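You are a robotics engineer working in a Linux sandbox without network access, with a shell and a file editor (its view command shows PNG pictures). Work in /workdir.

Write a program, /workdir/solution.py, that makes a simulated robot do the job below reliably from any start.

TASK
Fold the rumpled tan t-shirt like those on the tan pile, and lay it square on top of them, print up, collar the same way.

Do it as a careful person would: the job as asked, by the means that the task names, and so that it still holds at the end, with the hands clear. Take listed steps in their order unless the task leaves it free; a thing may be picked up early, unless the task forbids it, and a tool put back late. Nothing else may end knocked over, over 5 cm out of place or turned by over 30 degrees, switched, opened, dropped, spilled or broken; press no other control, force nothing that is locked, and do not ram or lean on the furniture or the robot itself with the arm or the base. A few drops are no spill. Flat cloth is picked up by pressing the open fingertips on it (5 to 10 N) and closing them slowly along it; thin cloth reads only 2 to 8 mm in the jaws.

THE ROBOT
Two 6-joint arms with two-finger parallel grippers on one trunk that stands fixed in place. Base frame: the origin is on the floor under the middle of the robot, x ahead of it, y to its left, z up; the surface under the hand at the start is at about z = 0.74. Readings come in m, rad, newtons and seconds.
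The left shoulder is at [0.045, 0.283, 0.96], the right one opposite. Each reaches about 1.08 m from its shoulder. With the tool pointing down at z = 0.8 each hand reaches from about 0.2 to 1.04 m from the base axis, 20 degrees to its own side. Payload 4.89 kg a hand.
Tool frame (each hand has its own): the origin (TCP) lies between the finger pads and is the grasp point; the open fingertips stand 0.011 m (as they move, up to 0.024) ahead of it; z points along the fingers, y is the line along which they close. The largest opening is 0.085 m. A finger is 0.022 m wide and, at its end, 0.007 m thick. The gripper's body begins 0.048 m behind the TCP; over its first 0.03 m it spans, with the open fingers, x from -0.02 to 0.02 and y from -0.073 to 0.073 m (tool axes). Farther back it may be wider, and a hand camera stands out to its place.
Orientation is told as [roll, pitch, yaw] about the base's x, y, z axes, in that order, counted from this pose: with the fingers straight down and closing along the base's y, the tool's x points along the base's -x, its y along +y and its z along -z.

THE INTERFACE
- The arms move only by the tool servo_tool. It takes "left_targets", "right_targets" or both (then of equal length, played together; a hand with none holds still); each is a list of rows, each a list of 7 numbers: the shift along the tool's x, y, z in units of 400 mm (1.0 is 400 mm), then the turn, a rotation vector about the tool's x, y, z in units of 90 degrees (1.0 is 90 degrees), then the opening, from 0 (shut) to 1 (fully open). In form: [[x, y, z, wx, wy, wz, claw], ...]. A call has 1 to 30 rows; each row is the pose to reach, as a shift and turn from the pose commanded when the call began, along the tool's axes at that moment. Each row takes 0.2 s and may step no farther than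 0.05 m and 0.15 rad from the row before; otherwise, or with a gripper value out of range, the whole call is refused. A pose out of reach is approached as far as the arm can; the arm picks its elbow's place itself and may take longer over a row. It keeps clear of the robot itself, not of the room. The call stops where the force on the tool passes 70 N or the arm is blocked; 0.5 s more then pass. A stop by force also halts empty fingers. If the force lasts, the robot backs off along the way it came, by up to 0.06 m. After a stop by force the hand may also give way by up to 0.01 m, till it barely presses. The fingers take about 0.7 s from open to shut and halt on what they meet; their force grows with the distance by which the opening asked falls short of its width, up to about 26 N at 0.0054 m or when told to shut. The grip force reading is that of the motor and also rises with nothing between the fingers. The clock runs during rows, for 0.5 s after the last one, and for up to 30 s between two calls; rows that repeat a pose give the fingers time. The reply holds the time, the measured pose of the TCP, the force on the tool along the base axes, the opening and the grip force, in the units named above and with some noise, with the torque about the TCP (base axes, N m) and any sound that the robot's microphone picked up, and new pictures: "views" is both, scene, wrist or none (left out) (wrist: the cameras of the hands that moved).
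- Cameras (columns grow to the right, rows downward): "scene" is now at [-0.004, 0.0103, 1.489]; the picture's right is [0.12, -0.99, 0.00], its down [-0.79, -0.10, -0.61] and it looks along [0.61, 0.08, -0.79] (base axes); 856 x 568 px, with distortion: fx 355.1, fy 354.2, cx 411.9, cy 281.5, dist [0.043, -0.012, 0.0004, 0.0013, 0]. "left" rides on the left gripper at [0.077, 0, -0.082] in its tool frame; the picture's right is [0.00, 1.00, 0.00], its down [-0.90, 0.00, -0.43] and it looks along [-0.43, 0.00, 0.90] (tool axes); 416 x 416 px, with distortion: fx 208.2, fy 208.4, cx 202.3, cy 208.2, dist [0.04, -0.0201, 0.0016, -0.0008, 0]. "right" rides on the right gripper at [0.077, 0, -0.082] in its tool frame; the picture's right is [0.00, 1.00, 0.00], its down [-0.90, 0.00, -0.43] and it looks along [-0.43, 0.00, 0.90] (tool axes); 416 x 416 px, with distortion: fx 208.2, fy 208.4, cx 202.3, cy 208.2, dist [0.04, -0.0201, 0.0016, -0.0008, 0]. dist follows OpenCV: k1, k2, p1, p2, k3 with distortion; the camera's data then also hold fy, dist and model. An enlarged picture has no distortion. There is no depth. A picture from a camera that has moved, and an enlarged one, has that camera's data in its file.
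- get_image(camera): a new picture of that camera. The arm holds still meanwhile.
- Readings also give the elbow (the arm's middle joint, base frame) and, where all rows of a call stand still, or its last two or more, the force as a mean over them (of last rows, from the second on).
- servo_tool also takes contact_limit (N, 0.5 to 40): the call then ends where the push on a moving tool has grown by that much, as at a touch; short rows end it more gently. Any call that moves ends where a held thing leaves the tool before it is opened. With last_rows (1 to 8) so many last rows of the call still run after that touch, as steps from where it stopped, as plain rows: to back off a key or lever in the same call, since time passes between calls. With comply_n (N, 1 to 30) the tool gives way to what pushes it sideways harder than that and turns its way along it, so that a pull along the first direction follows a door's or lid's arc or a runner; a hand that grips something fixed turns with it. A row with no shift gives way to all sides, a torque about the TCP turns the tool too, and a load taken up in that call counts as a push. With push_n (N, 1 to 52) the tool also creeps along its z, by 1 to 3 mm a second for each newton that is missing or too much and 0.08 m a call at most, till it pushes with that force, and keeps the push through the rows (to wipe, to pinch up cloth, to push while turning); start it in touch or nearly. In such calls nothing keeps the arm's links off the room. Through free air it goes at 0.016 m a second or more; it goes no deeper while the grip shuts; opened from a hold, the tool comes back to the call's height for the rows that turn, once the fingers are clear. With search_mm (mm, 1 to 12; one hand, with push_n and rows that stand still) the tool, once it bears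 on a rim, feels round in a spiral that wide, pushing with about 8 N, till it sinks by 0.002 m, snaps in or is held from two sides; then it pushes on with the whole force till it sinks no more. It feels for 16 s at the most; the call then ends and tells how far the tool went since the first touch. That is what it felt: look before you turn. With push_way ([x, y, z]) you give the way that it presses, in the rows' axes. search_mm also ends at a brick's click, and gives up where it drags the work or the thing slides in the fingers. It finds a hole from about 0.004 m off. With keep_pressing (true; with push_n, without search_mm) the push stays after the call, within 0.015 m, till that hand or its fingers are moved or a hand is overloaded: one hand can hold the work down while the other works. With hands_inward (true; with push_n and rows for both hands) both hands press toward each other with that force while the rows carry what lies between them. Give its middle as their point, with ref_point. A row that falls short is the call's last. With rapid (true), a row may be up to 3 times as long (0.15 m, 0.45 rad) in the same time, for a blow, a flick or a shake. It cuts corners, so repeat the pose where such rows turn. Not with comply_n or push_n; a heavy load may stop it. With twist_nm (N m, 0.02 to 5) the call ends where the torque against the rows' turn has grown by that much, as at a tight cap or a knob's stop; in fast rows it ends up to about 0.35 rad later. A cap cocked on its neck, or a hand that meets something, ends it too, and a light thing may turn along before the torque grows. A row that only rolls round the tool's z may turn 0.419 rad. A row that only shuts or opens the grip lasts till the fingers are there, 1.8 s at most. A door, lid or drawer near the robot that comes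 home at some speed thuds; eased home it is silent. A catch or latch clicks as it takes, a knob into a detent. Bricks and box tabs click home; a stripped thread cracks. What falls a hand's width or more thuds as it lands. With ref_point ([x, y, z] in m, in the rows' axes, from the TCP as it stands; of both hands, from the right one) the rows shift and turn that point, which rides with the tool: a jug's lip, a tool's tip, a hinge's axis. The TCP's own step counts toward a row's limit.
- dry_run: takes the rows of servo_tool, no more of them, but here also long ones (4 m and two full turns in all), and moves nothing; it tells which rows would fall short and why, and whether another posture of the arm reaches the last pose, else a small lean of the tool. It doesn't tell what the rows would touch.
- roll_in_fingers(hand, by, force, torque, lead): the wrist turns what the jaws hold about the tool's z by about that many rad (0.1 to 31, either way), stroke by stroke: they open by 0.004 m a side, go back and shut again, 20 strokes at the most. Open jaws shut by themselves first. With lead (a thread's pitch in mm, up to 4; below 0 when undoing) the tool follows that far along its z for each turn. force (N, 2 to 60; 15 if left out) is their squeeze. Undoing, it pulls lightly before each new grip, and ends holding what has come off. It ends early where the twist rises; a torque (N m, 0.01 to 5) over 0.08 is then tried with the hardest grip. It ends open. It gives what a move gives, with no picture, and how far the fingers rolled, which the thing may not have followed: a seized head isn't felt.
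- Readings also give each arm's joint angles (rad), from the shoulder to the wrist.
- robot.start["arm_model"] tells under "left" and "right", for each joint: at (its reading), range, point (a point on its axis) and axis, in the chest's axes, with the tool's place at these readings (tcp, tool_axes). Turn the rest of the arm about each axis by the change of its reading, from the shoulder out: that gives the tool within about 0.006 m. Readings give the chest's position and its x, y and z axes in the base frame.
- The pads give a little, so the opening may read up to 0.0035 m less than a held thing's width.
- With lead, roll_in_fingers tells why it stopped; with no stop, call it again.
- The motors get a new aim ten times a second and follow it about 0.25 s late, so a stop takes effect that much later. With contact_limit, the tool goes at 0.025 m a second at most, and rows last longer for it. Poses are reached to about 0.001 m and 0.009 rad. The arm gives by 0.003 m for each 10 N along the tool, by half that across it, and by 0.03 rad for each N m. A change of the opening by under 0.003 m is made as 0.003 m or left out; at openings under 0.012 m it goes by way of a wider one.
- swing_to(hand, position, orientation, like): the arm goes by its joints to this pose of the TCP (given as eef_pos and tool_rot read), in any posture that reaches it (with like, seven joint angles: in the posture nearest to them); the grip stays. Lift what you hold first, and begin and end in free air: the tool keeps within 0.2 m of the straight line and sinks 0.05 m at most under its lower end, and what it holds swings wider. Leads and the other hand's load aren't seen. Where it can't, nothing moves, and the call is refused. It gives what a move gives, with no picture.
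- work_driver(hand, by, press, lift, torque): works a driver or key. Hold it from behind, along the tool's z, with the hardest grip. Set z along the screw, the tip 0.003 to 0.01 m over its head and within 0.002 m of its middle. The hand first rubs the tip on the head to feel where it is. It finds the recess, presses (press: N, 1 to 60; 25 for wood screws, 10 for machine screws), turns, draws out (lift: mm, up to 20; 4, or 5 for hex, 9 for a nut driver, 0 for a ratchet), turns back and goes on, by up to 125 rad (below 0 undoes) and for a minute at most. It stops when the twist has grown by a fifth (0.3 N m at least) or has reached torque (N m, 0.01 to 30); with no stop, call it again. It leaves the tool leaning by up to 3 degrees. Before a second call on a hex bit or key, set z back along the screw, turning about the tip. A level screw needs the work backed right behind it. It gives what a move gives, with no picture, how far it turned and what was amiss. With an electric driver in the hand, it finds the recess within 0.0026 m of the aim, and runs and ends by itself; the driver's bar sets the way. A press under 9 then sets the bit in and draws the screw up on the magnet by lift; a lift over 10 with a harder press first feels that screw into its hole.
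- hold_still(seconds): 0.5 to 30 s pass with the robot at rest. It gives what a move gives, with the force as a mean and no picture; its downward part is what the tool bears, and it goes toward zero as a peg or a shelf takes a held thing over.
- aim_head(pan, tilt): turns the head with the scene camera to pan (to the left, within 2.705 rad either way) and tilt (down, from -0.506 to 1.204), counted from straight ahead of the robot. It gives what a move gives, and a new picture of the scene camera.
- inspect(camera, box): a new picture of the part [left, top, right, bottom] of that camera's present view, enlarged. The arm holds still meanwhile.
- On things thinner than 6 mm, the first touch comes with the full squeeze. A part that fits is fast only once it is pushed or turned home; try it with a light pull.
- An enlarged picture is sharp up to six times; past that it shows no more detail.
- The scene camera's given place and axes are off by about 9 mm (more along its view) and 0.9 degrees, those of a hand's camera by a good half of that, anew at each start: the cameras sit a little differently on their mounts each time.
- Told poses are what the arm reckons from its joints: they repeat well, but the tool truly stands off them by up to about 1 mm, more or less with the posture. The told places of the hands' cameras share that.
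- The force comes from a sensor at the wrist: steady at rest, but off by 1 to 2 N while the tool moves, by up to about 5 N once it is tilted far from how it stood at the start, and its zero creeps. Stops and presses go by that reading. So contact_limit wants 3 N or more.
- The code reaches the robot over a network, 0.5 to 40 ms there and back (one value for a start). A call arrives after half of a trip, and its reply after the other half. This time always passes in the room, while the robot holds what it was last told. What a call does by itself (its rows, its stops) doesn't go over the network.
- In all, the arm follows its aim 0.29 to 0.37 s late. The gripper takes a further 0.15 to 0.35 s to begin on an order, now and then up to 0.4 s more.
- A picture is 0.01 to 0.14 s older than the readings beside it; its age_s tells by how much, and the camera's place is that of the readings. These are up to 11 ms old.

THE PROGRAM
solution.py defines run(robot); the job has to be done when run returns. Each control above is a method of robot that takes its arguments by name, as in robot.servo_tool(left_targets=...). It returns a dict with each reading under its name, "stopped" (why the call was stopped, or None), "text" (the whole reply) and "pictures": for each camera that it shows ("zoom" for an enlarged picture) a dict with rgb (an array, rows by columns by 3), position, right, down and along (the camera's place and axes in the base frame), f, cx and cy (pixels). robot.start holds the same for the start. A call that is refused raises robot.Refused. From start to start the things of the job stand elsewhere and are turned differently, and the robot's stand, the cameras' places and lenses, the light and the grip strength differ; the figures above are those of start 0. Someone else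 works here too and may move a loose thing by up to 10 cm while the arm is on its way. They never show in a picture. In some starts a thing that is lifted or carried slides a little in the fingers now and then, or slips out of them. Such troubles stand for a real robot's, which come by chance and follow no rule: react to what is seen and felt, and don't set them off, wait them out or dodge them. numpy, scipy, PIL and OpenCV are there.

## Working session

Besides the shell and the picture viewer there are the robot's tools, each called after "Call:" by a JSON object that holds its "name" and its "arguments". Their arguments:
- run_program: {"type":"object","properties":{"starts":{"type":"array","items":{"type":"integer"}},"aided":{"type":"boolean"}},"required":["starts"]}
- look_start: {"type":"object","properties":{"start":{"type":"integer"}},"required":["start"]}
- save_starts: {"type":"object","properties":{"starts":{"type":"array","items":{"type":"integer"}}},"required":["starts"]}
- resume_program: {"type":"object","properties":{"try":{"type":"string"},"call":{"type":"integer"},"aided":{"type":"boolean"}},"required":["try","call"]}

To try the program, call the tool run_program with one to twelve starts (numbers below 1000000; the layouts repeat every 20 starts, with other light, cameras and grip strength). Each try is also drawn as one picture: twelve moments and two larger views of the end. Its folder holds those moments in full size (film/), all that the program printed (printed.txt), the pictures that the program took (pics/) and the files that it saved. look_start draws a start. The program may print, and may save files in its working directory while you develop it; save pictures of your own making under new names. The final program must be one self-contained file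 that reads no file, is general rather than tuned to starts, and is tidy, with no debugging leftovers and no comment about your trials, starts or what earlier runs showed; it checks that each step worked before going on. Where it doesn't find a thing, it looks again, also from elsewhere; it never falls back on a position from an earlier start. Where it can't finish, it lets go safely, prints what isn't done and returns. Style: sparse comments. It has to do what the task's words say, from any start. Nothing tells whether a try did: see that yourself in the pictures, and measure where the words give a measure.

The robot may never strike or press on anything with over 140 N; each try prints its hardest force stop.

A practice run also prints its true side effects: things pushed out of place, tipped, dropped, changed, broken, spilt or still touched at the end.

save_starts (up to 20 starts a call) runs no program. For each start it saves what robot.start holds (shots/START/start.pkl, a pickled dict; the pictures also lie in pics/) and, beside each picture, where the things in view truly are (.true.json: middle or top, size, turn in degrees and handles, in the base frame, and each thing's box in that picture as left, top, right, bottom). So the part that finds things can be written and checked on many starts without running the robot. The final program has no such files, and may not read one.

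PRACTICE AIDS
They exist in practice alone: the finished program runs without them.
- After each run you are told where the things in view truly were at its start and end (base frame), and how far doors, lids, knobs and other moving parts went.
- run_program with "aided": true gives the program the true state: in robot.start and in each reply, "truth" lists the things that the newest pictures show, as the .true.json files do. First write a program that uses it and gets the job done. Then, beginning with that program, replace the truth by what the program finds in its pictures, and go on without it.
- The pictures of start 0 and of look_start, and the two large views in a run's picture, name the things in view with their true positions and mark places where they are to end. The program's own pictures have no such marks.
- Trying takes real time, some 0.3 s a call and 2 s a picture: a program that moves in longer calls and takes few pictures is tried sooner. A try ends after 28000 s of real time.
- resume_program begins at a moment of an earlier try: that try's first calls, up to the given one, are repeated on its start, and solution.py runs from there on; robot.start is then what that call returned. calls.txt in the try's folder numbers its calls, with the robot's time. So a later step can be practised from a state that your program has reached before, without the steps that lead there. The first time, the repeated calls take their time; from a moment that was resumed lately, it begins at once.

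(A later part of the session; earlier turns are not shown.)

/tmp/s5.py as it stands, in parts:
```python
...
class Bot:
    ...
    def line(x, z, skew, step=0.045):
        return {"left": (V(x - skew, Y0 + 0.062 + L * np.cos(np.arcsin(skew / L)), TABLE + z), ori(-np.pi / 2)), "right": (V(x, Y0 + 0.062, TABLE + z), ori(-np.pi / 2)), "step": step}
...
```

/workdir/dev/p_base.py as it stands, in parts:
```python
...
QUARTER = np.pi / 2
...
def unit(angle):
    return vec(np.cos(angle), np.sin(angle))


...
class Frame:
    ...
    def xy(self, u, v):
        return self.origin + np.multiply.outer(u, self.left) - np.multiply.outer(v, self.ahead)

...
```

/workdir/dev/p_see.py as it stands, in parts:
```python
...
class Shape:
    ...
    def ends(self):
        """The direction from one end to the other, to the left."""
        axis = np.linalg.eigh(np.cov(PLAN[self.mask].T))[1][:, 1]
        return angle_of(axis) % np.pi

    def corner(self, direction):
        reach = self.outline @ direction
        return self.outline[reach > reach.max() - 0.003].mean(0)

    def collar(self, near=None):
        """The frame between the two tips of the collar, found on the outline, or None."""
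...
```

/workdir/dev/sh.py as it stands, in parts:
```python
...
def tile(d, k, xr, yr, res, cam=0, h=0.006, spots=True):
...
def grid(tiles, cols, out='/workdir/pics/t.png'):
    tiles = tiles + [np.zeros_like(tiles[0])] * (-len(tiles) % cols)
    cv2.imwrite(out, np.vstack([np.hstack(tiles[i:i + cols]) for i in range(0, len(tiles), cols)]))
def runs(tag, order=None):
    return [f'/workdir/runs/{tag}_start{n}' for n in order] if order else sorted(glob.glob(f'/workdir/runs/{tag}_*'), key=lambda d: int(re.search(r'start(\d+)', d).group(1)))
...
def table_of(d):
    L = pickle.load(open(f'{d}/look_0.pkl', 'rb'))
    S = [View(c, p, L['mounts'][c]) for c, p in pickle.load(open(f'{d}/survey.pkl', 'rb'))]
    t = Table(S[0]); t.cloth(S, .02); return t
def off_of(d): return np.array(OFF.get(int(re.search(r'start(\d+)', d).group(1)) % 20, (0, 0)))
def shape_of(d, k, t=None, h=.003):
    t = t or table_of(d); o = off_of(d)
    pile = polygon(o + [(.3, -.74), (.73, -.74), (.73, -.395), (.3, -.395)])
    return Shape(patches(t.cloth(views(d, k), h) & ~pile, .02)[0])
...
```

View /workdir/pics/t.png

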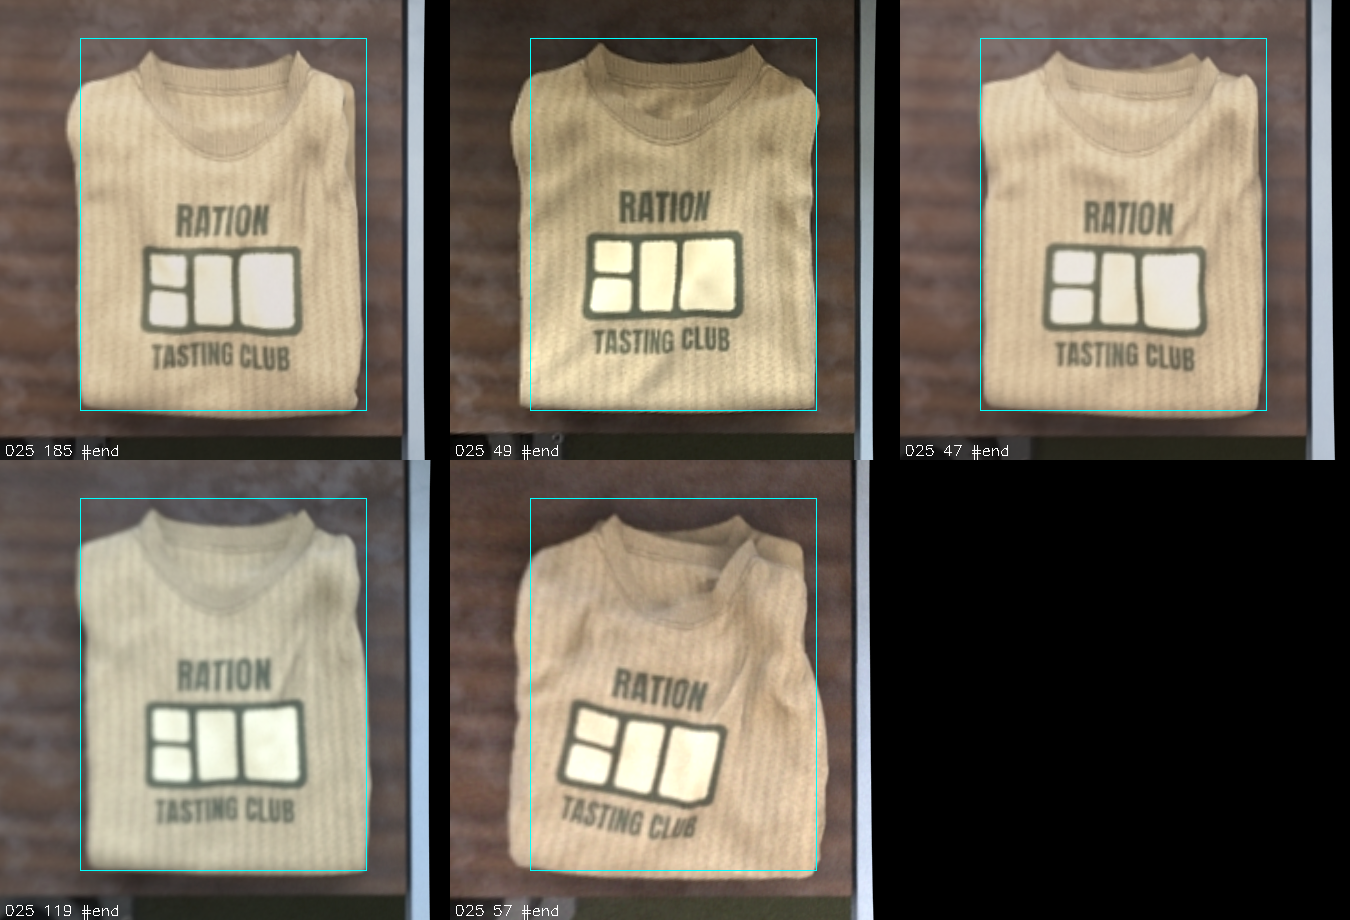

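```bash
cd /workdir; for n in 53 54 55 56 57 58 86 90; do echo == $n; grep -E "^(SHAKE|TROUBLE|MISSED|STEP|PRINT|LOOK)" runs/025_start$n/log.txt | sed -E 's/np.float64//g; s/array//g; s/ after call [0-9]+//; s/([0-9]\.[0-9]{2})[0-9]+/\1/g; s/ next look.*//' | tr '\n' ';' | cut -c1-1500; echo; done
```

```text
== 53
STEP spread;LOOK 0;TROUBLE injected drop;LOOK 1;PRINT 0.5 None;SHAKE [128. -52.] area 0.12;LOOK 2;PRINT 0.5 None;SHAKE [ 67. -33.] area 0.25;LOOK 3;PRINT 0.5 None;SHAKE [ 33. -67.] area 0.24;LOOK 4;PRINT 0.5 None;SHAKE [ 59. -41.] area 0.19;LOOK 5;PRINT 0.5 None;SHAKE [ 41. -59.] area 0.15;LOOK 6;PRINT 0.5 None;SHAKE [ 76. -24.] area 0.22;LOOK 7;PRINT 0.5 None;SHAKE [ 24. -76.] area 0.18;LOOK 8;PRINT 0.5 None;SHAKE [ 50. -50.] area 0.22;TROUBLE enough shaken;LOOK 9;PRINT 0.5 None;SHAKE [ 50. -50.] area 0.22;TROUBLE enough shaken;LOOK 10;PRINT 0.5 None;SHAKE [ 50. -50.] area 0.22;TROUBLE enough shaken;LOOK 11;PRINT 0.5 None;SHAKE [ 50. -50.] area 0.22;TROUBLE enough shaken;

== 54
STEP spread;LOOK 0;TROUBLE injected drop;LOOK 1;PRINT 0.5 None;SHAKE [126. -54.] area 0.1;LOOK 2;PRINT 0.5 None;SHAKE [ 67. -33.] area 0.18;LOOK 3;PRINT 0.5 None;SHAKE [ 33. -67.] area 0.15;LOOK 4;PRINT 0.62 (([ 0.62, -0.29 ]), (-1.64));STEP turn_over;LOOK 5;TROUBLE the shirt is not spread out;LOOK 6;PRINT 0.79 (([ 0.82 , -0.26]), (-1.04));STEP turn_over;LOOK 7;TROUBLE the shirt is not spread out;LOOK 8;PRINT 0.76 (([ 0.81, -0.26]), (-1.04));SHAKE [180. -70.] area 0.24;LOOK 9;PRINT 0.53 (([ 0.50, -0.28]), (-1.64));STEP turn_over;LOOK 10;STEP fold_side;LOOK 11;PRINT 0.35 None;TROUBLE the shirt does not lie flat;LOOK 12;PRINT 0.5 None;SHAKE [ 50. -50.] area 0.23;LOOK 13;PRINT 0.5 None;SHAKE [ 67. -33.] area 0.28;LOOK 14;PRINT 0.5 None;SHAKE [ 33. -67.] area 0.3;LOOK 15;PRINT 0.5 None;SHAKE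 [ 59. -41.] area 0.25;TROUBLE enough shaken;

== 55
STEP spread;LOOK 0;STEP turn_over;LOOK 1;TROUBLE injected drop;LOOK 2;PRINT 0.5 None;SHAKE [125. -55.] area 0.09;LOOK 3;PRINT 0.5 None;SHAKE [ 67. -33.] area 0.19;LOOK 4;PRINT 0.5 None;SHAKE [ 33. -67.] area 0.25;LOOK 5;PRINT 0.5 None;SHAKE [ 59. -41.] area 0.22;LOOK 6;PRINT 0.5 None;SHAKE [ 41. -59.] area 0.22;LOOK 7;PRINT 0.5 None;SHAKE [ 76. -24.] area 0.21;LOOK 8;PRINT 0.5 None;SHAKE [ 24. -76.] area 0.22;LOOK 9;PRINT 0.5 None;SHAKE [ 50. -50.] area 0.2;TROUBLE enough shaken;LOOK 10;PRINT 0.5 None;SHAKE [ 50. -50.] area 0.2;TROUBLE enough shaken;LOOK 11;PRINT 0.5 None;SHAKE [ 50. -50.] area 0.2;TROUBLE enough shaken;LOOK 12;PRINT 0.5 None;SHAKE [ 50. -50.] area 0.2;TROUBLE enough shaken;

== 56
STEP spread;LOOK 0;STEP turn_over;LOOK 1;TROUBLE injected drop;LOOK 2;PRINT 0.5 None;SHAKE [116. -64.] area 0.08;LOOK 3;PRINT 0.57 (([0.48, 0.38]), (1.50));STEP turn_over;LOOK 4;STEP fold_side;LOOK 5;PRINT 0.35 None;TROUBLE the shirt does not lie flat;LOOK 6;PRINT 0.5 None;SHAKE [ 50. -50.] area 0.2;LOOK 7;PRINT 0.7 (([ 0.69, -0.26]), (-1.34));STEP turn_over;LOOK 8;STEP fold_side;LOOK 9;PRINT 0.35 None;TROUBLE the shirt does not lie flat;LOOK 10;PRINT 0.5 None;SHAKE [ 50. -50.] area 0.23;MISSED a pinch caught no cloth;LOOK 11;PRINT 0.5 None;SHAKE [ 67. -33.] area 0.23;LOOK 12;PRINT 0.5 None;SHAKE [ 33. -67.] area 0.24;LOOK 13;PRINT 0.5 None;SHAKE [ 59. -41.] area 0.2;LOOK 14;PRINT 0.5 None;SHAKE [ 41. -59.] area 0.2;LOOK 15;PRINT 0.5 None;SHAKE [ 76. -24.] area 0.21;TROUBLE enough shaken;LOOK 16;PRINT 0.5 None;SHAKE [ 50. -50.] area 0.21;TROUBLE enough shaken;

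== 57
STEP spread;LOOK 0;STEP turn_over;LOOK 1;STEP fold_side;TROUBLE injected;LOOK 2;PRINT 0.5 None;SHAKE [ 50. -50.] area 0.25;LOOK 3;PRINT 0.77 (([ 0.69, -0.28]), (-1.34));STEP turn_over;LOOK 4;STEP fold_side;LOOK 5;PRINT 0.35 None;STEP fold_in_half;LOOK 6;STEP stack;LOOK 7;PRINT 0.47 (([0.50, 0.41]), (1.52));MISSED the far corner is out of reach;LOOK 8;PRINT 0.5 (([0.49, 0.27]), (1.52));MISSED the hem stays behind;LOOK 9;PRINT 0.35 (([0.49, 0.27]), (1.52));PRINT 0.5 None;

== 58
STEP spread;LOOK 0;STEP turn_over;LOOK 1;STEP fold_side;LOOK 2;PRINT 0.35 None;STEP fold_in_half;TROUBLE injected;LOOK 3;PRINT 0.5 None;SHAKE [ 50. -50.] area 0.17;LOOK 4;PRINT 0.78 (([ 0.59  , -0.26]), (-1.64));STEP turn_over;LOOK 5;STEP fold_side;LOOK 6;PRINT 0.35 None;TROUBLE the first side is not folded straight;LOOK 7;PRINT 0.5 None;SHAKE [ 50. -50.] area 0.25;LOOK 8;PRINT 0.5 None;SHAKE [ 67. -33.] area 0.26;LOOK 9;PRINT 0.5 None;SHAKE [ 33. -67.] area 0.28;LOOK 10;PRINT 0.5 None;SHAKE [ 59. -41.] area 0.24;LOOK 11;PRINT 0.5 None;SHAKE [ 41. -59.] area 0.25;LOOK 12;PRINT 0.5 None;SHAKE [ 76. -24.] area 0.26;LOOK 13;PRINT 0.5 None;SHAKE [ 24. -76.] area 0.26;TROUBLE enough shaken;LOOK 14;PRINT 0.5 None;SHAKE [ 50. -50.] area 0.26;TROUBLE enough shaken;LOOK 15;PRINT 0.5 None;SHAKE [ 50. -50.] area 0.26;TROUBLE enough shaken;

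== 86
STEP spread;LOOK 0;STEP turn_over;LOOK 1;STEP fold_side;LOOK 2;PRINT 0.35 None;STEP fold_in_half;LOOK 3;STEP stack;TROUBLE injected;LOOK 4;PRINT 0.8 (([0.51, 0.40]), (1.50));STEP turn_over;LOOK 5;STEP fold_side;LOOK 6;PRINT 0.35 None;STEP fold_in_half;LOOK 7;MISSED a pinch caught no cloth;LOOK 8;STEP stack;LOOK 9;PRINT 0.35 None;TROUBLE the print is not on top;LOOK 10;PRINT 0.58 (([0.49, 0.37]), (1.35));STEP turn_over;LOOK 11;TROUBLE the shirt is not spread out;LOOK 12;PRINT 0.5 None;SHAKE [   7. -173.] area 0.08;LOOK 13;PRINT 0.5 None;SHAKE [ 67. -33.] area 0.21;LOOK 14;PRINT 0.5 None;SHAKE [ 33. -67.] area 0.25;LOOK 15;PRINT 0.5 None;SHAKE [ 59. -41.] area 0.27;LOOK 16;PRINT 0.5 None;SHAKE [ 41. -59.] area 0.27;LOOK 17;PRINT 0.63 (([0.70, 0.43 ]), (1.50));TROUBLE the shirt is out of reach;LOOK 18;PRINT 0.63 (([0.70, 0.43]), (1.50));SHAKE [180. -70.] area 0.28;LOOK 19;PRINT 0.81 (([0.72, 0.24]), (0.75));STEP turn_over;LOOK 20;STEP fold_side;LOOK 21;PRINT 0.35 None;TROUBLE the shirt does not lie flat;

== 90
STEP spread;LOOK 0;STEP turn_over;LOOK 1;STEP fold_side;LOOK 2;PRINT 0.35 None;STEP fold_in_half;LOOK 3;STEP stack;LOOK 4;PRINT 0.63 (([0.48 , 0.44]), (1.57));MISSED the far corner is out of reach;LOOK 5;PRINT 0.64 (([0.50, 0.31]), (1.57));TROUBLE injected drop;
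```

```bash
cd /workdir; python - <<'F'
exec(open('/workdir/dev/sh.py').read())
T=[]
for n,ks in ((53,range(1,9)),(55,range(2,10)),(54,range(1,13))):
    d=runs('025',[n])[0]
    T+=[tile(d,k,(.22,1.02),(-.52,.48),.0027) for k in ks]
grid(T,4)
F
```

```text
(no output)
```

View /workdir/pics/t.png

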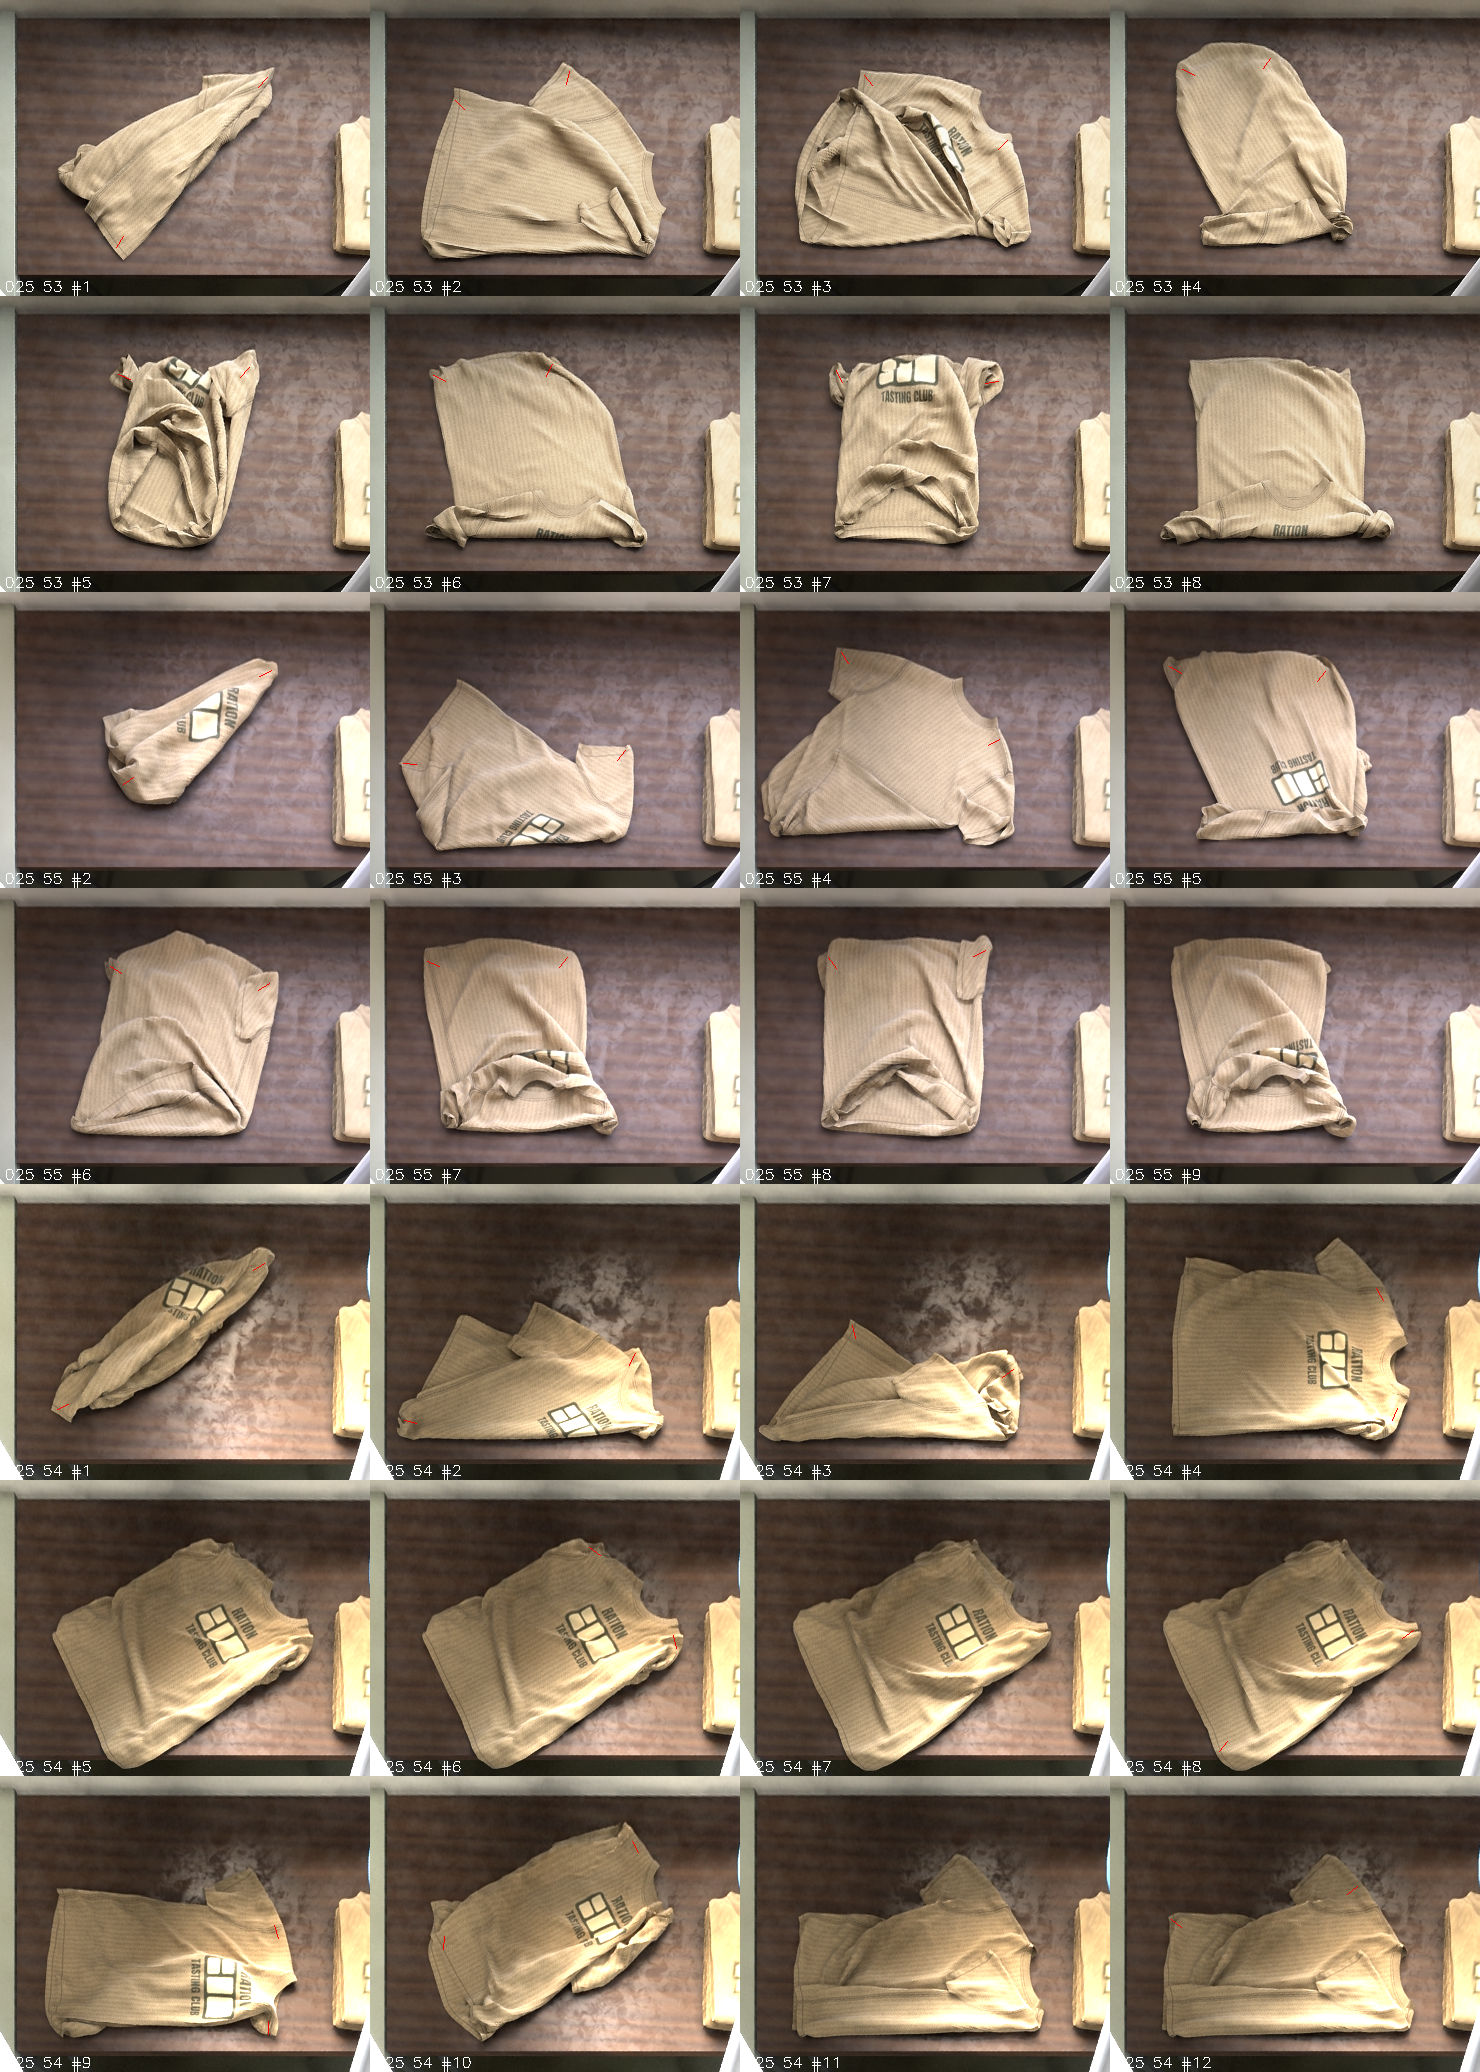

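```bash
cd /workdir; python - <<'F'
exec(open('/workdir/dev/sh.py').read())
T=[]
for n,ks in ((56,(2,3,4,5,7,8,9,10)),(57,(3,4,5,6)),(58,(4,5,6,7)),(86,(4,5,6,7,17,19,20,21))):
    d=runs('025',[n])[0]
    T+=[tile(d,k,(.22,1.02),(-.52,.48),.0029) for k in ks]
grid(T,4)
F
tail -7 runs/025_start90/log.txt | cut -c1-260
```

```text
85 attempt/attempt/stack t=222.8 real=2365 | l [0.303, -0.405, 1.116] F=[1.1, 0.7, -2.3] o=7.6 g=15.0 | r [0.296, -0.612, 1.126] F=[0.3, 0.3, 0.2] o=30.0 g=0.0 
86 attempt/attempt/stack t=224.1 real=2394 | l [0.303, -0.405, 1.116] F=[1.0, 0.8, -2.1] o=7.6 g=15.1 | r [0.296, -0.612, 1.126] F=[-0.3, 0.0, 0.0] o=0.0 g=31.0 
TROUBLE injected drop
87 retry/put_down/move t=228.2 real=2480 | l [0.374, 0.065, 1.115] F=[0.3, 0.5, -2.7] o=8.0 g=14.7 | r [0.5, -0.62, 1.163] F=[-0.4, -0.2, -0.1] o=0.0 g=31.1  left hand out of reach, approached as far as the arm can: row 17 (row 17: joint 6 at its end (1 is at 
88 retry/put_down/move t=242.1 real=2764 | l [0.376, 0.065, 0.787] F=[1.7, 0.2, 4.2] o=7.6 g=14.9 | r [0.5, -0.62, 1.163] F=[-0.6, -0.4, 0.0] o=0.0 g=31.3 
89 let_go/grip/stay t=243.8 real=2803 | l [0.376, 0.066, 0.787] F=[1.7, 0.5, 0.8] o=24.8 g=0.1 | r [0.5, -0.62, 1.163] F=[-0.8, -0.6, -0.2] o=24.8 g=0.0 
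90 put_down/let_go/move t=245.1 real=2821 | l [0.381, 0.071, 0.826] F=[1.2, 0.4, -1.5] o=24.8 g=0.1 | r [0.5, -0.62, 1.231] F=[0.1, -0.3, 0.0] o=24.8 g=0.1  left hand out of reach, approached as far as the arm can: row 3 (row 3: joint 6 at its end (1 is at the
```

View /workdir/pics/t.png

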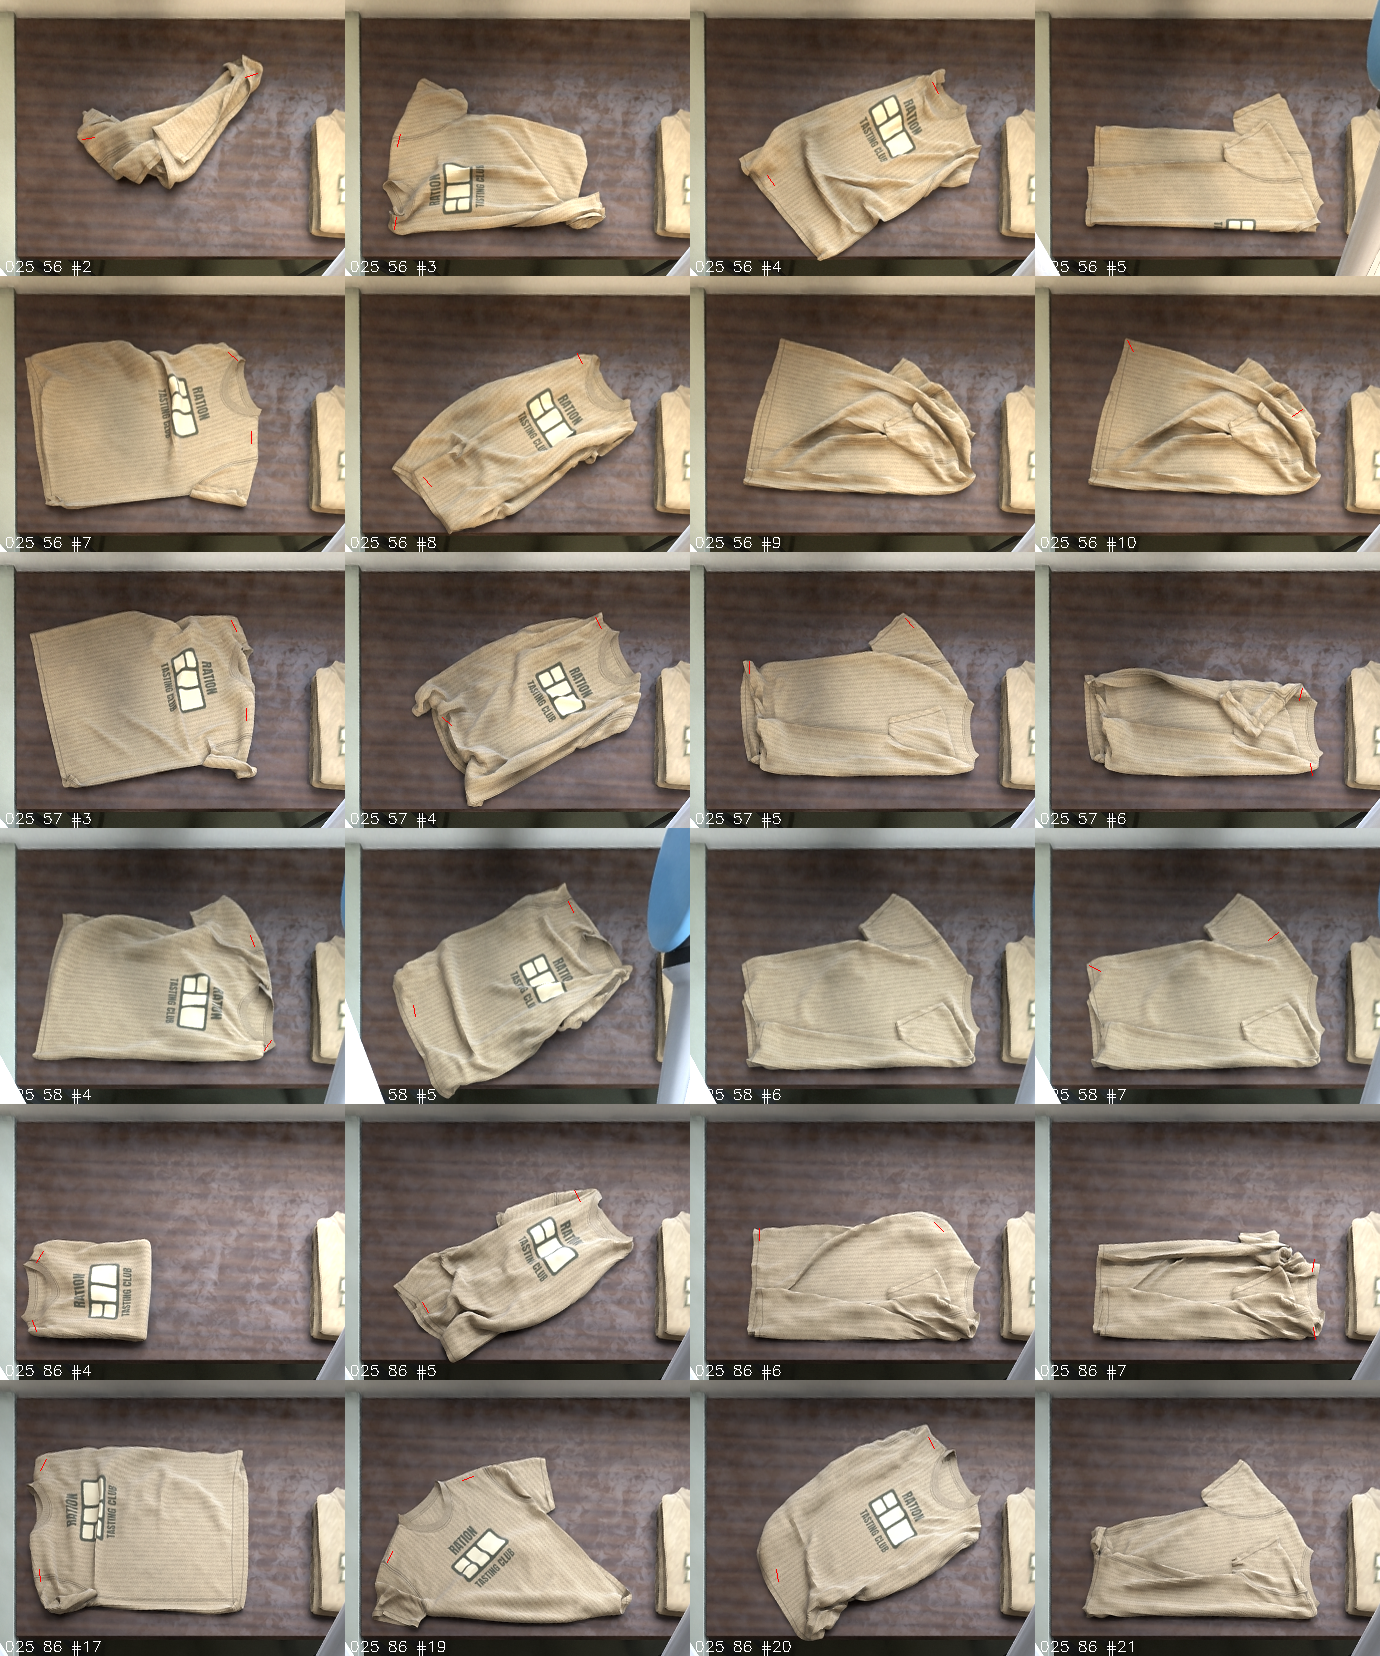

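```bash
cd /workdir; for t in 012 014 015 017 019 023 025; do for d in runs/${t}_*; do if ! grep -q injected $d/log.txt 2>/dev/null; then grep -hE "^(TROUBLE|MISSED)" $d/log.txt | grep -v "far corner" | sed "s|^|$(basename $d) |" | head -2; fi; done; done | cut -c1-120
```

```text
012_start63 TROUBLE the collar is not where it was laid
012_start70 MISSED the hem stays behind
014_start81 TROUBLE the shirt does not lie flat
015_start92 TROUBLE stopped in row 2 (left hand): the force on the tool passed its limit at 104 N (the readings are from
015_start92 TROUBLE stopped in row 1 (right hand): the force on the tool passed its limit at 70 N (the readings are from
015_start97 TROUBLE the shirt slipped out of the fingers
015_start97 TROUBLE the collar lies toward the robot
017_start100 MISSED the hem stays behind
017_start101 MISSED the hem stays behind
017_start111 MISSED the hem stays behind
017_start111 MISSED the hem stays behind
017_start114 MISSED the hem stays behind
017_start118 MISSED the hem stays behind
019_start121 MISSED the hem stays behind
019_start122 TROUBLE stopped in row 1 (right hand): the held thing left the tool; the commanded pose is now the measured
019_start122 MISSED the collar is hidden
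```

```bash
cd /workdir; for f in job move pile see run; do cp dev/p_$f.py dev/old16_$f.py; done; grep -n "sweep = " dev/old15_job.py | cut -c1-220
cat > /tmp/c.py <<'F'
exec(open('/workdir/dev/sh.py').read())
T=[]; xr,yr,res=(.22,1.02),(-.52,.48),.0036
for n,ks in ((53,(1,2,3,4,5,6,7,8)),(55,(2,3,4,5,6,7,8)),(54,(1,2,3,11,13,14)),(56,(2,5,9,11,12)),(58,(3,6,8,9,10)),(57,(2,)),(86,(12,13,14))):
    d=runs('025',[n])[0]; t=table_of(d); off=off_of(d)
    for k in ks:
        s=shape_of(d,k,t); im=tile(d,k,xr,yr,res,spots=False)
        px=lambda p: tuple(((np.array([xr[1], yr[1]]) + off - p) / res)[::-1].round().astype(int).tolist())
        a=np.radians(50 if s.area>.14 else 90); nn=s.ends()-QUARTER
        for sg,col in ((1,(0,0,255)),(-1,(255,0,0))):
            cv2.circle(im,px(s.corner(unit(nn+sg*a))),5,col,-1)
        c=s.collar()
        if c: cv2.line(im,px(c.origin),px(c.xy(0,.15)),(0,255,0),2)
        cv2.putText(im,f'{np.degrees(nn):.0f} {s.area:.2f}',(4,14),0,.5,(255,255,255)); T.append(im)
grid(T,5)
F
python /tmp/c.py 2>&1 | tail -3
```

```text
326:        arms, sweep = self.arms, {"left": flat(0.01 * frame.left) + 0.01 * UP, "right": flat(-0.016 * frame.left) + 0.01 * UP}
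```

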